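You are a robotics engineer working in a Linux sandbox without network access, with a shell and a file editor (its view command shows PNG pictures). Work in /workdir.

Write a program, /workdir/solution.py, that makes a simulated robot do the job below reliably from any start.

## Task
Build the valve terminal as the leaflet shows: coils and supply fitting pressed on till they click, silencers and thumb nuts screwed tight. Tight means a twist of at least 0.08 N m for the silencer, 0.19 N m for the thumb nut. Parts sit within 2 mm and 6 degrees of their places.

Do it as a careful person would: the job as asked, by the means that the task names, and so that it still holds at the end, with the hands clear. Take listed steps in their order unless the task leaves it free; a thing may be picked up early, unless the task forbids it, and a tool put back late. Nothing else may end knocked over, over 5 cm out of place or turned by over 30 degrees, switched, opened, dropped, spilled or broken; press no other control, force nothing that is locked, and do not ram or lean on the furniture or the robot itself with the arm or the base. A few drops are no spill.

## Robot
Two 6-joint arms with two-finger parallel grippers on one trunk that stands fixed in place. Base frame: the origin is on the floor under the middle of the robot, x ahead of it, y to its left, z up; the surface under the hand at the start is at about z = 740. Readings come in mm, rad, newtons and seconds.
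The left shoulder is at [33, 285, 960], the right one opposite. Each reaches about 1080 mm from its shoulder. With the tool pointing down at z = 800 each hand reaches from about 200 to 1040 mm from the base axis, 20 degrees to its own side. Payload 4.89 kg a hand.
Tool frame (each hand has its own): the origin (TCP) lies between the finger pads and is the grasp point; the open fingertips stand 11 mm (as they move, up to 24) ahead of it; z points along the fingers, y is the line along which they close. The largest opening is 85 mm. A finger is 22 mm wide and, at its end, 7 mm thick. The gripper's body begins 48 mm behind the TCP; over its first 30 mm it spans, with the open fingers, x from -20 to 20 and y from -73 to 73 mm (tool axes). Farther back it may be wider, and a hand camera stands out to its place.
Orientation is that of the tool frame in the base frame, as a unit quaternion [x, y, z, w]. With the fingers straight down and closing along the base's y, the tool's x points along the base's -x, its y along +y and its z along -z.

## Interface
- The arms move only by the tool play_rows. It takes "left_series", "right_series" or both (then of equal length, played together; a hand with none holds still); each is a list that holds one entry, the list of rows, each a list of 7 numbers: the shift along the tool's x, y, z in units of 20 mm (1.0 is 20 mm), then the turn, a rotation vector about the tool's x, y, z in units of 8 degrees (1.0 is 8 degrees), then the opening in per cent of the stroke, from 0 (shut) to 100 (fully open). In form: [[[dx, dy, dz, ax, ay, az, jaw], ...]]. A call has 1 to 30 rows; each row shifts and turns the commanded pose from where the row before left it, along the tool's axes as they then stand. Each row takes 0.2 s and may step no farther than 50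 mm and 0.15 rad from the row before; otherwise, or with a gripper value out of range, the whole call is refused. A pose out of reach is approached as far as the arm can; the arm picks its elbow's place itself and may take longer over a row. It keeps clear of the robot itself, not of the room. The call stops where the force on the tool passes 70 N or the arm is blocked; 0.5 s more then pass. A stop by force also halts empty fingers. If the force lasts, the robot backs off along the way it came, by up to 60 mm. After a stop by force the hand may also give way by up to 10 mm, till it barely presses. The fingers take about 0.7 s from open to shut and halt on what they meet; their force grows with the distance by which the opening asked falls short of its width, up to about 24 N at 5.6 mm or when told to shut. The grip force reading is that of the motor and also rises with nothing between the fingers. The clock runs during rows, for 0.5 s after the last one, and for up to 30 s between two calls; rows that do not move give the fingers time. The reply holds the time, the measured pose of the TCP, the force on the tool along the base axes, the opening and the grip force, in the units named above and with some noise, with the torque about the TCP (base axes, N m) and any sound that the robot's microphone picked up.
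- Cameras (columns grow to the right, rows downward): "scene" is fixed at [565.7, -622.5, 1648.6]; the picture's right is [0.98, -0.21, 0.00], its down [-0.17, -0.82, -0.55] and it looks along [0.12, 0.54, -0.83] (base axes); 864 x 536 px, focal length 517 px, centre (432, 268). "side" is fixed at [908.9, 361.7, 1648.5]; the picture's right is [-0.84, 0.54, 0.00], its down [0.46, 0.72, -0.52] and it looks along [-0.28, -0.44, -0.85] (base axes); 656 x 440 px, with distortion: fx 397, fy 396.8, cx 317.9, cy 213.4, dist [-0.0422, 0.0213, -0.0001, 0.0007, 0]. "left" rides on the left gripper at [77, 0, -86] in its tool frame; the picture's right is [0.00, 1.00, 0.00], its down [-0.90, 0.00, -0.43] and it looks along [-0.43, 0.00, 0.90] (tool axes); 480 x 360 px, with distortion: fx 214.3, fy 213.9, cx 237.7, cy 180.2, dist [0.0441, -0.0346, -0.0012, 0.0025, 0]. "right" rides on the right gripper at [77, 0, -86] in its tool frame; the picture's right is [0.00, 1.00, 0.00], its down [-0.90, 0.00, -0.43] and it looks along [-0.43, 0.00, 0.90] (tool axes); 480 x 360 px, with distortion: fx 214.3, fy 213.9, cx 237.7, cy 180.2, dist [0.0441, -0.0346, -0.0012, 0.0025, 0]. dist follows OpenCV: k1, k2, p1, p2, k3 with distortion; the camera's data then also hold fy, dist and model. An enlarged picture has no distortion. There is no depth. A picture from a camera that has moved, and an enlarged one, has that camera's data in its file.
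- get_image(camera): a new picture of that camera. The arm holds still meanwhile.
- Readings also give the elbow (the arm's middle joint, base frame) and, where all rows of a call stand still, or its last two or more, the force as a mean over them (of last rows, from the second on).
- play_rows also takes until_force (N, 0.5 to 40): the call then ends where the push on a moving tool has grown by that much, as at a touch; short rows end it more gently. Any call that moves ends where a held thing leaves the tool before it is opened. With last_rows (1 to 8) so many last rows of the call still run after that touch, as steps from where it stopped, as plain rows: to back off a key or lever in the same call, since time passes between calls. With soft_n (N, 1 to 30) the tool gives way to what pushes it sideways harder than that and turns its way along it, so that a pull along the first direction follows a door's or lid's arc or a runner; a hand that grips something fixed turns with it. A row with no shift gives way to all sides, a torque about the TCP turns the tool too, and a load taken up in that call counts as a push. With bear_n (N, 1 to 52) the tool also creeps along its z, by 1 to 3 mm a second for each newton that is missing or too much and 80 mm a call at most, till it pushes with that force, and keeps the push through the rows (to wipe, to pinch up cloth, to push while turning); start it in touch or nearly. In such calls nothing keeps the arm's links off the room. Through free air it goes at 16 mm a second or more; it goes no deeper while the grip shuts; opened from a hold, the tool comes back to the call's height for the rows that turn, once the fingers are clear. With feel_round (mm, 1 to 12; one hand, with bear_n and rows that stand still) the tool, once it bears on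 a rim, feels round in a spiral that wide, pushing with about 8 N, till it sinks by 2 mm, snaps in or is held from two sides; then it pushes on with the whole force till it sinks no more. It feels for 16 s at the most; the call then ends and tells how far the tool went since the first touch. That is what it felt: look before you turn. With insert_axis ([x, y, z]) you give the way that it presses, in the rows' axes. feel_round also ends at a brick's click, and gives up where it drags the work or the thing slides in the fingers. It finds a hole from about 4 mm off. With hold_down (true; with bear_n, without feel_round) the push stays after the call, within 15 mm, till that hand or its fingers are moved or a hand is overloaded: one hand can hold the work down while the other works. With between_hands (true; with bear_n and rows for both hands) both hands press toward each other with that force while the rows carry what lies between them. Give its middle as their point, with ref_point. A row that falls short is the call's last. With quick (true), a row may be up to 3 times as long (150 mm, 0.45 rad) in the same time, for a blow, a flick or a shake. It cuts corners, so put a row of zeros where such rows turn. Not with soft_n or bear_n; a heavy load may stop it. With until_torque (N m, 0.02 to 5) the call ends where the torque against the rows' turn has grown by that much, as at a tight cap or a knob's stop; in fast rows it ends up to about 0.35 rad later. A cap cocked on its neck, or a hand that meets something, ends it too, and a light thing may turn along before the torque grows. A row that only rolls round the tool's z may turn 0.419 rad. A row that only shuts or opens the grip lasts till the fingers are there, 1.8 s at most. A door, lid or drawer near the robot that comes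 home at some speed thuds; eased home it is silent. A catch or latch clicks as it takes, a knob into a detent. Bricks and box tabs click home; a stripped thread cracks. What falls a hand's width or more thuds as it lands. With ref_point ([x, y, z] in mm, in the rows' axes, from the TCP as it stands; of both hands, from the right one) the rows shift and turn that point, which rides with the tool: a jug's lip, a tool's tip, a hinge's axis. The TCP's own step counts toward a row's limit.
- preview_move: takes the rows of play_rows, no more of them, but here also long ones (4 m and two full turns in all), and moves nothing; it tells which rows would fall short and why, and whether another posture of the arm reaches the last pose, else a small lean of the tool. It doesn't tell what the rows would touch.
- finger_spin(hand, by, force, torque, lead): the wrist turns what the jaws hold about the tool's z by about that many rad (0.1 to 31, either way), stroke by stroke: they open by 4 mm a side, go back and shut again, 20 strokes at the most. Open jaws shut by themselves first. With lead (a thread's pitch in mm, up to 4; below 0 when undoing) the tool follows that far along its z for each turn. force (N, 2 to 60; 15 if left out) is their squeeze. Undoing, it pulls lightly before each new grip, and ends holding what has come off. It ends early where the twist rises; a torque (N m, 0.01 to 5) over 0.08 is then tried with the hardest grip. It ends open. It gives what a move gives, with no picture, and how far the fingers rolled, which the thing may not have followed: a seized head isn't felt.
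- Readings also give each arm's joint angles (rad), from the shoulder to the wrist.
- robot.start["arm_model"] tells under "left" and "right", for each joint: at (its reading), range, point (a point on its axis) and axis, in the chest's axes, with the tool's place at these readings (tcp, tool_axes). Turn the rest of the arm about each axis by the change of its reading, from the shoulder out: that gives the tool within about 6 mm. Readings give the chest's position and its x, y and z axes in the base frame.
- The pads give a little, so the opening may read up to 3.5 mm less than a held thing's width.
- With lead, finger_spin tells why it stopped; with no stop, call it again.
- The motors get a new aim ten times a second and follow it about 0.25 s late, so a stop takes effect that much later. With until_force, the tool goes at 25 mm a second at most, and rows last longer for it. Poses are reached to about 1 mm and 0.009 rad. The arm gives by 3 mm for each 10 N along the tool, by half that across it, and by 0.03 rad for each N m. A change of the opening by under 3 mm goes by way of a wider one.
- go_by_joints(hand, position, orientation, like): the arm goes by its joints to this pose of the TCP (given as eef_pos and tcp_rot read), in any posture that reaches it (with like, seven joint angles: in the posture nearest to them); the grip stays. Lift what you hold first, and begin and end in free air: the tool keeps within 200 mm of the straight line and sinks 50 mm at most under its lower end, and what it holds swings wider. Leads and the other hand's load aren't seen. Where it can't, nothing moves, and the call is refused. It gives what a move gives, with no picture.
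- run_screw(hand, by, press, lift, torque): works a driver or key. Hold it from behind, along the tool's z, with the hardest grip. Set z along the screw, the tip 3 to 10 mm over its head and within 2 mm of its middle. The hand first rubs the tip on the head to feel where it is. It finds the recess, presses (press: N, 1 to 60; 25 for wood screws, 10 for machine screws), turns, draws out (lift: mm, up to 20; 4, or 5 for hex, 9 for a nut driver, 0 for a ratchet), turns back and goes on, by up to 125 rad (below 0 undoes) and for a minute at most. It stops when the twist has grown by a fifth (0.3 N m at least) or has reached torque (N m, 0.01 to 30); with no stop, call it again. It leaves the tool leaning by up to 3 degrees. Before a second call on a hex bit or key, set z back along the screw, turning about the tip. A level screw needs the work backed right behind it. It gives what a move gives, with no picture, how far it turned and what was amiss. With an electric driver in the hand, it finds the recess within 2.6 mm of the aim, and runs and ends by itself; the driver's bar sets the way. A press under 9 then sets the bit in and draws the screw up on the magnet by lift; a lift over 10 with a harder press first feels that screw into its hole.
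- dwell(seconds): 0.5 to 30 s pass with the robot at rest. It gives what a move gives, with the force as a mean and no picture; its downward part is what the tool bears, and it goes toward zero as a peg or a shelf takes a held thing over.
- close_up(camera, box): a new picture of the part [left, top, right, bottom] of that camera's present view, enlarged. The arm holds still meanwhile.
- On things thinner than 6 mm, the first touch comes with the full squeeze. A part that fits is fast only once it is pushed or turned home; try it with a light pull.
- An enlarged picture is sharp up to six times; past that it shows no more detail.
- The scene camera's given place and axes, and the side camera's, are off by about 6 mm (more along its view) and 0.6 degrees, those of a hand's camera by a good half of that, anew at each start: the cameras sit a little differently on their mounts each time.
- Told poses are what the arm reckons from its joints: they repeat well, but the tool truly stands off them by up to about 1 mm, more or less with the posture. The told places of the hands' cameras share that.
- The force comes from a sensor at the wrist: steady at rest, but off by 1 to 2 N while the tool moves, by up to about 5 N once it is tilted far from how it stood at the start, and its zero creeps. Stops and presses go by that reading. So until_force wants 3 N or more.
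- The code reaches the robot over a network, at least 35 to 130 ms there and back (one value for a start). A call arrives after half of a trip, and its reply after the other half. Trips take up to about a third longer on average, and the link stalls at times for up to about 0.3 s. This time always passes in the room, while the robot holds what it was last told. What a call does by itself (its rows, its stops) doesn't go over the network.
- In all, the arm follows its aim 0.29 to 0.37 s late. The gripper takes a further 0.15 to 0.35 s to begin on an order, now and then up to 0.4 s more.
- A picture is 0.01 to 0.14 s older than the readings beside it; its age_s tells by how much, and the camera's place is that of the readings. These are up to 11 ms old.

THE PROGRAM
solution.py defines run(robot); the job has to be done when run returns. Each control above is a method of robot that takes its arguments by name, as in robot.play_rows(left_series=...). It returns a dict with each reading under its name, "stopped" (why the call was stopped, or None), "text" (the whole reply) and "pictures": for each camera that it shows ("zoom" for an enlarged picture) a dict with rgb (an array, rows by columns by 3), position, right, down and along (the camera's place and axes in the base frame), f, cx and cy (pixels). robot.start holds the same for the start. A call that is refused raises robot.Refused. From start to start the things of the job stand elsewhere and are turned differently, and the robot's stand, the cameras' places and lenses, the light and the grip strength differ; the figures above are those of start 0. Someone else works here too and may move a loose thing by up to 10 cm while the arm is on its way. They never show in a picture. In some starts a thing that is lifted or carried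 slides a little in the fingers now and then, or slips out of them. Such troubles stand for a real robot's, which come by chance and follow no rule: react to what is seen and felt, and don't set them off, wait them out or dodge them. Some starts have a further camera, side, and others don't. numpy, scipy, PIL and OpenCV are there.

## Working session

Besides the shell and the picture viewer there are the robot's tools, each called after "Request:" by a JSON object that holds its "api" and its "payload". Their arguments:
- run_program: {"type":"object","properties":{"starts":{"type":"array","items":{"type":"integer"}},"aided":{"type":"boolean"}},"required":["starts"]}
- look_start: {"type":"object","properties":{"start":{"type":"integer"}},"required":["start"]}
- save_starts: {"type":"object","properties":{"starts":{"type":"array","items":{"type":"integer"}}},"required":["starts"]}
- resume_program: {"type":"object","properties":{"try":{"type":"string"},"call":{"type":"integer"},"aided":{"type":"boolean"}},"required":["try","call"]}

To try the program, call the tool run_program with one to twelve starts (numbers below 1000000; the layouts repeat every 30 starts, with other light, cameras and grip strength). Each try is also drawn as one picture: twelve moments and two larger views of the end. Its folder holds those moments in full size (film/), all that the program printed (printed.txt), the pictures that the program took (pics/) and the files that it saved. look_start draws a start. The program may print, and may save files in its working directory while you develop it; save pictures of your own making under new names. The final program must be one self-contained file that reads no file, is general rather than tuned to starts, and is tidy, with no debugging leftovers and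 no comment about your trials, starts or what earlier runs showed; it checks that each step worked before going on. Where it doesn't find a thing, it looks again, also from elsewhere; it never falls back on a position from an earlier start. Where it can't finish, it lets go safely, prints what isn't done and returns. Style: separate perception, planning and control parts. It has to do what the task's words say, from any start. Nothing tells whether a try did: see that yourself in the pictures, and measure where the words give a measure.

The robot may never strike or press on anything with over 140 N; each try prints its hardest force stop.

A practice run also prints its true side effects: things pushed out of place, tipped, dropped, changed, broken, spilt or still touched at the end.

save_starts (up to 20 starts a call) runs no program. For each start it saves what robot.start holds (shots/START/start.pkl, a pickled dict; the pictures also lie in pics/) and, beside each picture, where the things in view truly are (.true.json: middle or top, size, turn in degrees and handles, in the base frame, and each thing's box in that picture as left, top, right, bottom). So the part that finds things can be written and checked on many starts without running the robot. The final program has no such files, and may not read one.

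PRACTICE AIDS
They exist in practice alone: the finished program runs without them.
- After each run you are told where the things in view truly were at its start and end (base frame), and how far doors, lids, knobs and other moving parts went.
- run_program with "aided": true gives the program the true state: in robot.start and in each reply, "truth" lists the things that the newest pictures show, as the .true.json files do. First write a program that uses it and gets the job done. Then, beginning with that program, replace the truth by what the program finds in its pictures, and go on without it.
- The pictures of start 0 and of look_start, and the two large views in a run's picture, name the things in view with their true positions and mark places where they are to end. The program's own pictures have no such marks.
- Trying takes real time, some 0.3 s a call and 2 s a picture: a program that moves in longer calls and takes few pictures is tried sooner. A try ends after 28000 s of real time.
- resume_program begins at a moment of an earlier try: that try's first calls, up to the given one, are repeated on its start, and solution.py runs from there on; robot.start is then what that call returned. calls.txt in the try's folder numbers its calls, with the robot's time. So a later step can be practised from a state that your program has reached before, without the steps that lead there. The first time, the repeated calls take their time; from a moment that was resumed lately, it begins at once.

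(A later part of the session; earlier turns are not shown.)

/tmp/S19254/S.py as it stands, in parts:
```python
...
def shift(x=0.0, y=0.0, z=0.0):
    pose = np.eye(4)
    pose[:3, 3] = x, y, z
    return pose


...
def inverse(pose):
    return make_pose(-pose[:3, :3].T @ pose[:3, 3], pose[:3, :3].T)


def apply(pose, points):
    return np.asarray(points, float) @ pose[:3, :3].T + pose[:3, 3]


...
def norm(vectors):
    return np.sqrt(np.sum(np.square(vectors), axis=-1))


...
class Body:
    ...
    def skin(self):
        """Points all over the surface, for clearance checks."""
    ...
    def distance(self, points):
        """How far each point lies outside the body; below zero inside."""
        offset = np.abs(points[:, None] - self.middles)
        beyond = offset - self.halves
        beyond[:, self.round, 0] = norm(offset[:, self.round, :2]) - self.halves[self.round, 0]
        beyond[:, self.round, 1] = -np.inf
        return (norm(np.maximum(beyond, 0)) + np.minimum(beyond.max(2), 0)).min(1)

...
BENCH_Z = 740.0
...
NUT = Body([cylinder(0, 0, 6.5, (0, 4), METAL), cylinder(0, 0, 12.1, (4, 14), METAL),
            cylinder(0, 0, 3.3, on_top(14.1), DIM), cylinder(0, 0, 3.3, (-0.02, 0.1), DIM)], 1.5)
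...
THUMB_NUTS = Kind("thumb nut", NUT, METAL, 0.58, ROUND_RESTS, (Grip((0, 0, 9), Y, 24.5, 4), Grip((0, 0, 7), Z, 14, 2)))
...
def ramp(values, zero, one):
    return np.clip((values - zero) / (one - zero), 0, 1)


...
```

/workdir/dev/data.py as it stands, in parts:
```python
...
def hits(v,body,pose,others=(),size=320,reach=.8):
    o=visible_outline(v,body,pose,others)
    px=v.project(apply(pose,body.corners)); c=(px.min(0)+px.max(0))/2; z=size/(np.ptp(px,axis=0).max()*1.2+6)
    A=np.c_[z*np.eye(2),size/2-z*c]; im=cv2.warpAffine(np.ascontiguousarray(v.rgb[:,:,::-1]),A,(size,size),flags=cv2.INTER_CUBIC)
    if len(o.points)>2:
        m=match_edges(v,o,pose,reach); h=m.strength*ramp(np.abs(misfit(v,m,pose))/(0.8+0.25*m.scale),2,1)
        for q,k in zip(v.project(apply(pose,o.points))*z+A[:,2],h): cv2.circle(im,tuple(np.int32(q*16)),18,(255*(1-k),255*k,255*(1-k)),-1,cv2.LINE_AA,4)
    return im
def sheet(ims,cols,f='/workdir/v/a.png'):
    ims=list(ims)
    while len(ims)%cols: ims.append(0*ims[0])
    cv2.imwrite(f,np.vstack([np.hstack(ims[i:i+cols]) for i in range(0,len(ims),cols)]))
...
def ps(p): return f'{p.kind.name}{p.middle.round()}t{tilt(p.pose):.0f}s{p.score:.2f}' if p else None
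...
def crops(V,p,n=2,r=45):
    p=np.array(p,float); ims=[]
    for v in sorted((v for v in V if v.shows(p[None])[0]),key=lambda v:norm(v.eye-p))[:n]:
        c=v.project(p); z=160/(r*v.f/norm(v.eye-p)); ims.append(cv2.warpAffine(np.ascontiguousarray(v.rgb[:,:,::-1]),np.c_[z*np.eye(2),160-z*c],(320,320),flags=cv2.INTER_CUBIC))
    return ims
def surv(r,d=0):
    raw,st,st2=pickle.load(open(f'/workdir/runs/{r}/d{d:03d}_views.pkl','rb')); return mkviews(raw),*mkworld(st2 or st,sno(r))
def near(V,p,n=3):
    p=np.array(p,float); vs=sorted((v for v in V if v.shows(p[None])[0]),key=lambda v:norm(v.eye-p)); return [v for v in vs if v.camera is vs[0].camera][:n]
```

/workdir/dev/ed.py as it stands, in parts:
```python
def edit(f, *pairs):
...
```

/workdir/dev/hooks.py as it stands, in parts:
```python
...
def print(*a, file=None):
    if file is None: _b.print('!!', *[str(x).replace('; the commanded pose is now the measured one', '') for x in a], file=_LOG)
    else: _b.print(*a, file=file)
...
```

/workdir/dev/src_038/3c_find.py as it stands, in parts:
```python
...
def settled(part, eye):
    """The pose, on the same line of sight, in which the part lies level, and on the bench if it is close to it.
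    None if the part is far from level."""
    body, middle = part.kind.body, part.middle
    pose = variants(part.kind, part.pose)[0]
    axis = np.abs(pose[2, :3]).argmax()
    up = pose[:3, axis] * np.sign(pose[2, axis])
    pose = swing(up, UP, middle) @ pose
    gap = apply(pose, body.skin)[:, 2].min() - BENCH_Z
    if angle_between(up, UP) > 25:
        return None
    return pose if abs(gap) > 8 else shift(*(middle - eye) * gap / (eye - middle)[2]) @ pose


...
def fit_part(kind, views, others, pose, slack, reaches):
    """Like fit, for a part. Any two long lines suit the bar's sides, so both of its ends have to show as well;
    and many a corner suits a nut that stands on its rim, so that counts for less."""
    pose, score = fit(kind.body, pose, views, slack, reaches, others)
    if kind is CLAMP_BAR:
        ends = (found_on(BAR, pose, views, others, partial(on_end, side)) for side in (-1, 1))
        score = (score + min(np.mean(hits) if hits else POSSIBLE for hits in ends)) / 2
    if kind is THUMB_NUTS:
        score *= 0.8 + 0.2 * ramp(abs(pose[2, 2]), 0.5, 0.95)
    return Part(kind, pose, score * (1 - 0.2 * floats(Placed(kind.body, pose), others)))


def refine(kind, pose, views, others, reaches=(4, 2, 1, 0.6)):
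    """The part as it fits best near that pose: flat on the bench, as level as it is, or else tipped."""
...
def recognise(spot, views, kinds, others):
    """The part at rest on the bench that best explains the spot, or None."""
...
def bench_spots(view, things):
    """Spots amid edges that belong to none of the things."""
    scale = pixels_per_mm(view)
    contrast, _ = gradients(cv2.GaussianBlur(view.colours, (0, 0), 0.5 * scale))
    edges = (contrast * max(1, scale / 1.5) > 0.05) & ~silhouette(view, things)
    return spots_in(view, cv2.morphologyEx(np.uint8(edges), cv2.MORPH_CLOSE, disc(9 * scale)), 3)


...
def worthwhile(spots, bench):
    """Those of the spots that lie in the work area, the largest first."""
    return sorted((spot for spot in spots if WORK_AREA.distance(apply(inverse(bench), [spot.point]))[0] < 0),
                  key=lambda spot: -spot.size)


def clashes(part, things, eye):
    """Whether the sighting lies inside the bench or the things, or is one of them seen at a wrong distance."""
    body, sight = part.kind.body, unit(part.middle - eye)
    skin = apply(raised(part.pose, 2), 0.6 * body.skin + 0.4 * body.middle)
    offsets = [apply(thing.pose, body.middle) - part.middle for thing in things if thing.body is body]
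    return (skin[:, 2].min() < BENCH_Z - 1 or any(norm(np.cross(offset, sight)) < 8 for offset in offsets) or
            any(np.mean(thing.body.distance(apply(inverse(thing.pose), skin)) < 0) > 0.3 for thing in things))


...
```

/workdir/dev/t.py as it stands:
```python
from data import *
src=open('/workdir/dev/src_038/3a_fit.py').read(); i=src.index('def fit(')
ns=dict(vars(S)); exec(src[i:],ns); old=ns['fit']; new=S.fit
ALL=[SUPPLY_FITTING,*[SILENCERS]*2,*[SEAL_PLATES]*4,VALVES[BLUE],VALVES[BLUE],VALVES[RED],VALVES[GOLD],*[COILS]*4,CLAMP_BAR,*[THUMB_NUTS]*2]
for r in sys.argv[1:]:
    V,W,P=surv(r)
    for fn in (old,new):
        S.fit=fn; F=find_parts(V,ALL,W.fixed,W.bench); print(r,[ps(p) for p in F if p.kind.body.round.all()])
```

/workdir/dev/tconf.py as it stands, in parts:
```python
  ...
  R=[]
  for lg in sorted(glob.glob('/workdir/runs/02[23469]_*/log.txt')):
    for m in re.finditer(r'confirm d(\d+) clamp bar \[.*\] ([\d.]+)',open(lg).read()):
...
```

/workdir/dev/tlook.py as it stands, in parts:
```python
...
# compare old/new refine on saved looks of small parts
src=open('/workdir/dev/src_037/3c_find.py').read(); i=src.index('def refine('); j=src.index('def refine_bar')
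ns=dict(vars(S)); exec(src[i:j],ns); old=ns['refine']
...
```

```bash
cd /workdir/dev; export OMP_NUM_THREADS=1 OPENBLAS_NUM_THREADS=1; cat > e.py <<'E'
from ed import edit
edit('3c_find.py',('pose if abs(gap) > 8 else','pose if gap > 8 else'),('and on the bench if it is close to it.','and on the bench unless far above it.'))
E
python e.py; cat > t1.py <<'E'
from data import *
V,W,P=surv('038_start235'); p=np.array([827,-306,747.]); vs=near(V,p)
ims=[]
for pose in (shift(827,-306,740),):
    s=refine(THUMB_NUTS,pose,vs,W.fixed); print(ps(s)); ims+=[hits(v,NUT,s.pose) for v in vs]
for spot in worthwhile([spot for view in V for spot in bench_spots(view, W.fixed)], W.bench):
    if norm(spot.point-p)<25: print(round(spot.size,1),spot.point,ps(recognise(spot,V,[THUMB_NUTS],W.fixed)))
sheet(ims+crops(V,(472,66,753)),5)
E
(python t.py 034_start208 034_start209 > a.txt 2>&1 & python t1.py > b.txt 2>&1; wait); cat a.txt b.txt
```

```text
034_start208 ['silencer[910. -51. 761.]t0s0.77', 'thumb nut[ 837. -173.  747.]t0s0.81', 'silencer[631.  19. 761.]t0s0.75', 'supply fitting[ 924. -185.  753.]t0s0.79', 'thumb nut[ 782. -220.  747.]t0s0.77']
034_start208 ['thumb nut[ 837. -173.  747.]t0s0.83', 'silencer[910. -51. 761.]t0s0.77', 'silencer[631.  18. 761.]t0s0.74', 'thumb nut[ 782. -220.  747.]t0s0.79', 'supply fitting[ 924. -185.  753.]t0s0.78']
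034_start209 ['thumb nut[ 735. -368.  748.]t16s0.92', 'silencer[745. -85. 761.]t0s0.81', 'thumb nut[902.  25. 747.]t0s0.86', 'silencer[ 902. -143.  761.]t0s0.79', 'supply fitting[ 762. -179.  753.]t0s0.82']
034_start209 ['thumb nut[901.  25. 747.]t0s0.86', 'silencer[745. -85. 761.]t0s0.80', 'silencer[ 902. -144.  761.]t0s0.79', 'supply fitting[ 762. -179.  753.]t0s0.81', 'thumb nut[ 734. -367.  747.]t0s0.80']
thumb nut[ 827. -307.  747.]t0s0.54
15.2 [ 823.67 -297.93  750.  ] thumb nut[ 827. -307.  747.]t0s0.54
13.3 [ 820.01 -305.78  750.  ] thumb nut[ 827. -307.  747.]t0s0.54
12.7 [ 819.8  -310.06  750.  ] thumb nut[ 827. -307.  747.]t0s0.54
```

View /workdir/v/a.png

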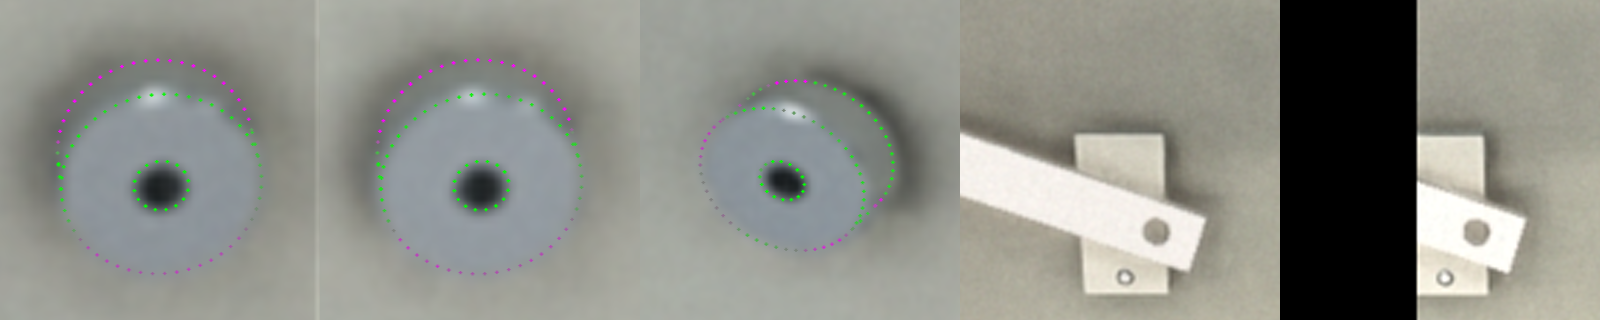

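```bash
cd /workdir/dev; export OMP_NUM_THREADS=1 OPENBLAS_NUM_THREADS=1; grep -E -o "^(look d[0-9]+|stray|review d[0-9]+|survey).*thumb nut\[[^]]*\]t([6-9][0-9]|1[01][0-9])s[0-9.]+" ../runs/0[123]*/log.txt | sed 's/..\/runs\///; s/\/log.txt//; s/ \+/ /g' | awk '{print $1,$2,$(NF-2),$(NF-1),$NF}' | tail -24
cat > e.py <<'E'
from ed import edit
edit('3c_find.py',('score *= 0.8 + 0.2 * ramp(abs(pose[2, 2])','score *= 0.73 + 0.27 * ramp(abs(pose[2, 2])'))
E
python e.py; (timeout 560 python -u tsurv.py '033_*' '038_start23[0-5]' > a.txt 2>&1 &  timeout 560 python -u tsurv.py '029_*' '038_start23[6-9]' > b.txt 2>&1; wait); cat a.txt b.txt | wc -l; cat a.txt b.txt | cut -c1-200 | grep -v ' 18 [0-9]*s$'
```

```text
020_start25:stray thumb nut[861. 100. 751.]t108s0.70
020_start25:stray thumb nut[866. 207. 752.]t90s0.57
020_start25:stray thumb nut[860. 97. 754.]t103s0.64
020_start25:stray thumb nut[865. 205. 754.]t100s0.72
020_start25:stray thumb nut[860. 96. 753.]t105s0.71
020_start25:stray thumb nut[838. -54. 752.]t90s0.51
020_start25:stray thumb nut[844. -55. 752.]t90s0.55
020_start25:stray thumb nut[862. 207. 756.]t89s0.67
020_start25:stray thumb nut[860. 98. 754.]t103s0.69
020_start25:stray thumb nut[516. 353. 747.]t75s0.58
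020_start25:stray thumb nut[407. 293. 771.]t118s0.36
020_start25:stray thumb nut[601. -7. 780.]t77s0.64
020_start25:stray thumb nut[620. -12. 814.]t89s0.45
020_start25:stray thumb nut[477. 77. 767.]t79s0.51
020_start25:stray thumb nut[392. -24. 750.]t96s0.57
029_start187:look d102 741. -244. 752.]t90s0.57
029_start187:look d103 740. -243. 752.]t90s0.68
029_start187:look d105 737. -243. 752.]t90s0.58
029_start189:look d101 825. -154. 752.]t90s0.60
033_start201:stray thumb nut[676. -44. 774.]t78s0.30
033_start201:look d104 633. -226. 752.]t90s0.59
038_start239:look d98 nut[644. 100. 756.]t92s0.59
038_start239:stray thumb nut[669. -68. 752.]t90s0.52
038_start239:stray thumb 776. -118. 778.]t115s0.50
33
033_start194 18 35s blue valve[774. 333. 761.]t0s0.61
033_start198 18 41s clamp bar[566. -79. 752.]t80s0.70 silencer[ 646. -176.  748.]t90s0.52 MISS ('clamp bar', [572.0, -81.0, 748.0], 8)
033_start199 18 46s coil[ 725. -327.  754.]t0s0.63
033_start202 18 34s thumb nut[813.  -5. 747.]t180s0.73 supply fitting[ 624. -455.  753.]t0s0.59
033_start204 18 18s thumb nut[809. -79. 747.]t180s0.75
038_start232 18 48s thumb nut[ 839. -285.  747.]t180s0.61 coil[ 771. -327.  754.]t0s0.63 supply fitting[ 625. -455.  753.]t0s0.55
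038_start234 18 17s thumb nut[809. -79. 747.]t180s0.76
038_start235 18 41s thumb nut[ 827. -307.  747.]t0s0.54
029_start182 18 15s red valve[564. 502. 760.]t0s0.61
029_start183 18 18s coil[ 891. -134.  754.]t180s0.82 thumb nut[ 747. -307.  747.]t180s0.68
029_start186 18 39s silencer[ 693. -376.  761.]t0s0.54 gold valve[ 779. -122.  761.]t3s0.54
029_start187 18 19s supply fitting[ 477. -217.  747.]t85s0.72
029_start189 18 14s thumb nut[809.  41. 747.]t180s0.73 MISS ('clamp bar', [588.0, 11.0, 754.0], 17)
029_start192 18 14s MISS ('clamp bar', [661.0, 34.0, 750.0], 6)
038_start236 17 25s
038_start238 18 54s blue valve[726. 101. 761.]t0s0.62
```

```bash
cd /workdir/dev; export OMP_NUM_THREADS=1 OPENBLAS_NUM_THREADS=1; cat > e.py <<'E'
from ed import edit
edit('3c_find.py',('score *= 0.73 + 0.27 * ramp(abs(pose[2, 2])','score *= 0.8 + 0.2 * ramp(abs(pose[2, 2])'),
('''    return (skin[:, 2].min() < BENCH_Z - 1 or any(norm(np.cross(offset, sight)) < 8 for offset in offsets) or
            any(np.mean(thing.body.distance(apply(inverse(thing.pose), skin)) < 0) > 0.3 for thing in things))
''','''    inside = np.any([thing.body.distance(apply(inverse(thing.pose), skin)) < 0 for thing in things], axis=0)
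    return (skin[:, 2].min() < BENCH_Z - 1 or inside.mean() > 0.3 or
            any(norm(np.cross(offset, sight)) < 8 for offset in offsets))
'''))
E
python e.py; (timeout 560 python -u tsurv.py '038_start235' 038_start236 > a.txt 2>&1 &  timeout 560 python -u tsurv.py '038_start239' > b.txt 2>&1; wait); cat a.txt b.txt; grep -E "stray|look d[0-9]+ supply" ../runs/038_start236/log.txt | head
```

```text
038_start235 18 40s thumb nut[472.  66. 753.]t98s0.58 MISS ('thumb nut', [827.0, -306.0, 747.0], 321)
038_start236 17 25s
038_start239 18 21s thumb nut[644. 100. 756.]t92s0.59
look d2 supply fitting[743. -35. 747.]t90s0.54 moved [ 0.1 -0.8 -0.  -0.  -0.   1.2] True
look d4 supply fitting[901. 244. 747.]t90s0.79 moved [-0.6 -0.  -0.4 -0.1 -0.1 -0.4] True
look d6 supply fitting[924. 339. 753.]t0s0.81 moved [-0.4 -0.2 -0.9  0.5  0.1 25.6] True
```

```bash
cd /workdir; awk 'length>120' dev/src/*.py; diff -r dev/src dev/src_038; cat dev/mk.sh; wc -l dev/src/*.py
```

```text
diff -r dev/src/3a_fit.py dev/src_038/3a_fit.py
115,122c115
<     """The picture relative to the bench's grey. An overexposed channel is made up from the other two."""
<     colours = np.float32((view.rgb - view.camera.black) / (view.grey - view.camera.black))
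<     overexposed, brightest = ramp(np.float32(view.rgb), 235, 250), colours.max(2)
<     r, g, b = np.moveaxis(colours, -1, 0)
<     g += overexposed[..., 1] * (brightest - g)
<     r += overexposed[..., 0] * (np.clip(g + 0.7 * (g - b), r, brightest) - r)
<     b += overexposed[..., 2] * (np.clip(g + 0.7 * (g - r), b, brightest) - b)
<     return cv2.GaussianBlur(colours, (0, 0), 0.7)
---
>     return cv2.GaussianBlur(np.float32(view.rgb) / view.grey, (0, 0), 0.7)
174,175c167
<     """Moves the body onto its edges in the views; a round one isn't turned about its own axis.
<     Returns its pose and the share of its outline that is found."""
---
>     """Moves the body onto its edges in the views. Returns its pose and the share of its outline that is found."""
177,178d168
<     if body.round.all():
<         stiffness[3:, 3:] += 1e6 * np.outer(pose[:3, 2], pose[:3, 2])
diff -r dev/src/3b_calib.py dev/src_038/3b_calib.py
3,4c3
<     """What is learnt about a hand's camera: its true mount, the bench's colour cast and brightness in it,
<     and what is left of the cast in the dark."""
---
>     """What is learnt about a hand's camera: its true mount, its colour cast and the bench's brightness in it."""
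8d6
<     black: np.ndarray = field(default_factory=lambda: np.zeros(3))
11c9
<         """Takes the commonest colour at these points as the bench's grey, and the view's darkest parts as black."""
---
>         """Takes the commonest colour at these points as the bench's grey."""
13,14c11
<         picture = np.float32(cv2.blur(view.rgb, (3, 3))) + 0.01
<         colours = picture[v, u]
---
>         colours = np.float32(cv2.blur(view.rgb, (3, 3))[v, u]) + 0.01
19,20d15
<         dark = np.median(picture[picture.max(2) <= np.percentile(picture.max(2), 8)], axis=0)
<         self.black = (dark - dark.mean() * self.tint) / max(0.5, 1 - dark.mean() / self.level)
diff -r dev/src/3c_find.py dev/src_038/3c_find.py
169c169
<     """The pose, on the same line of sight, in which the part lies level, and on the bench unless far above it.
---
>     """The pose, on the same line of sight, in which the part lies level, and on the bench if it is close to it.
179c179
<     return pose if gap > 8 else shift(*(middle - eye) * gap / (eye - middle)[2]) @ pose
---
>     return pose if abs(gap) > 8 else shift(*(middle - eye) * gap / (eye - middle)[2]) @ pose
399,401c399,400
<     inside = np.any([thing.body.distance(apply(inverse(thing.pose), skin)) < 0 for thing in things], axis=0)
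<     return (skin[:, 2].min() < BENCH_Z - 1 or inside.mean() > 0.3 or
<             any(norm(np.cross(offset, sight)) < 8 for offset in offsets))
---
>     return (skin[:, 2].min() < BENCH_Z - 1 or any(norm(np.cross(offset, sight)) < 8 for offset in offsets) or
>             any(np.mean(thing.body.distance(apply(inverse(thing.pose), skin)) < 0) > 0.3 for thing in things))
#!/bin/bash
# mk.sh [resume-state [stop]]
cd /workdir; cat dev/src/*.py dev/log.py dev/hooks.py > solution.py
[ -n "$1" ] && printf "RESUME = '$1'\nSTOP = ${2:-18}\n" >> solution.py
cd /tmp; python -c "import runpy; runpy.run_path('/workdir/solution.py')"; date
   117 dev/src/1_geometry.py
   154 dev/src/2a_body.py
   169 dev/src/2b_models.py
   202 dev/src/3a_fit.py
    87 dev/src/3b_calib.py
   467 dev/src/3c_find.py
    62 dev/src/4a_reach.py
   304 dev/src/4b_plan.py
   133 dev/src/5_control.py
   682 dev/src/6_job.py
  2377 total
```

```bash
cd /workdir; sed -n 390,405p dev/src/3c_find.py; dev/mk.sh
```

```text
    return sorted((spot for spot in spots if WORK_AREA.distance(apply(inverse(bench), [spot.point]))[0] < 0),
                  key=lambda spot: -spot.size)


def clashes(part, things, eye):
    """Whether the sighting lies inside the bench or the things, or is one of them seen at a wrong distance."""
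    body, sight = part.kind.body, unit(part.middle - eye)
    skin = apply(raised(part.pose, 2), 0.6 * body.skin + 0.4 * body.middle)
    offsets = [apply(thing.pose, body.middle) - part.middle for thing in things if thing.body is body]
    inside = np.any([thing.body.distance(apply(inverse(thing.pose), skin)) < 0 for thing in things], axis=0)
    return (skin[:, 2].min() < BENCH_Z - 1 or inside.mean() > 0.3 or
            any(norm(np.cross(offset, sight)) < 8 for offset in offsets))


def find_parts(views, wanted, known, bench):
    """Looks on the bench for the wanted kinds (one entry for each part) where the known things don't explain the
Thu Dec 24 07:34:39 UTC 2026
```

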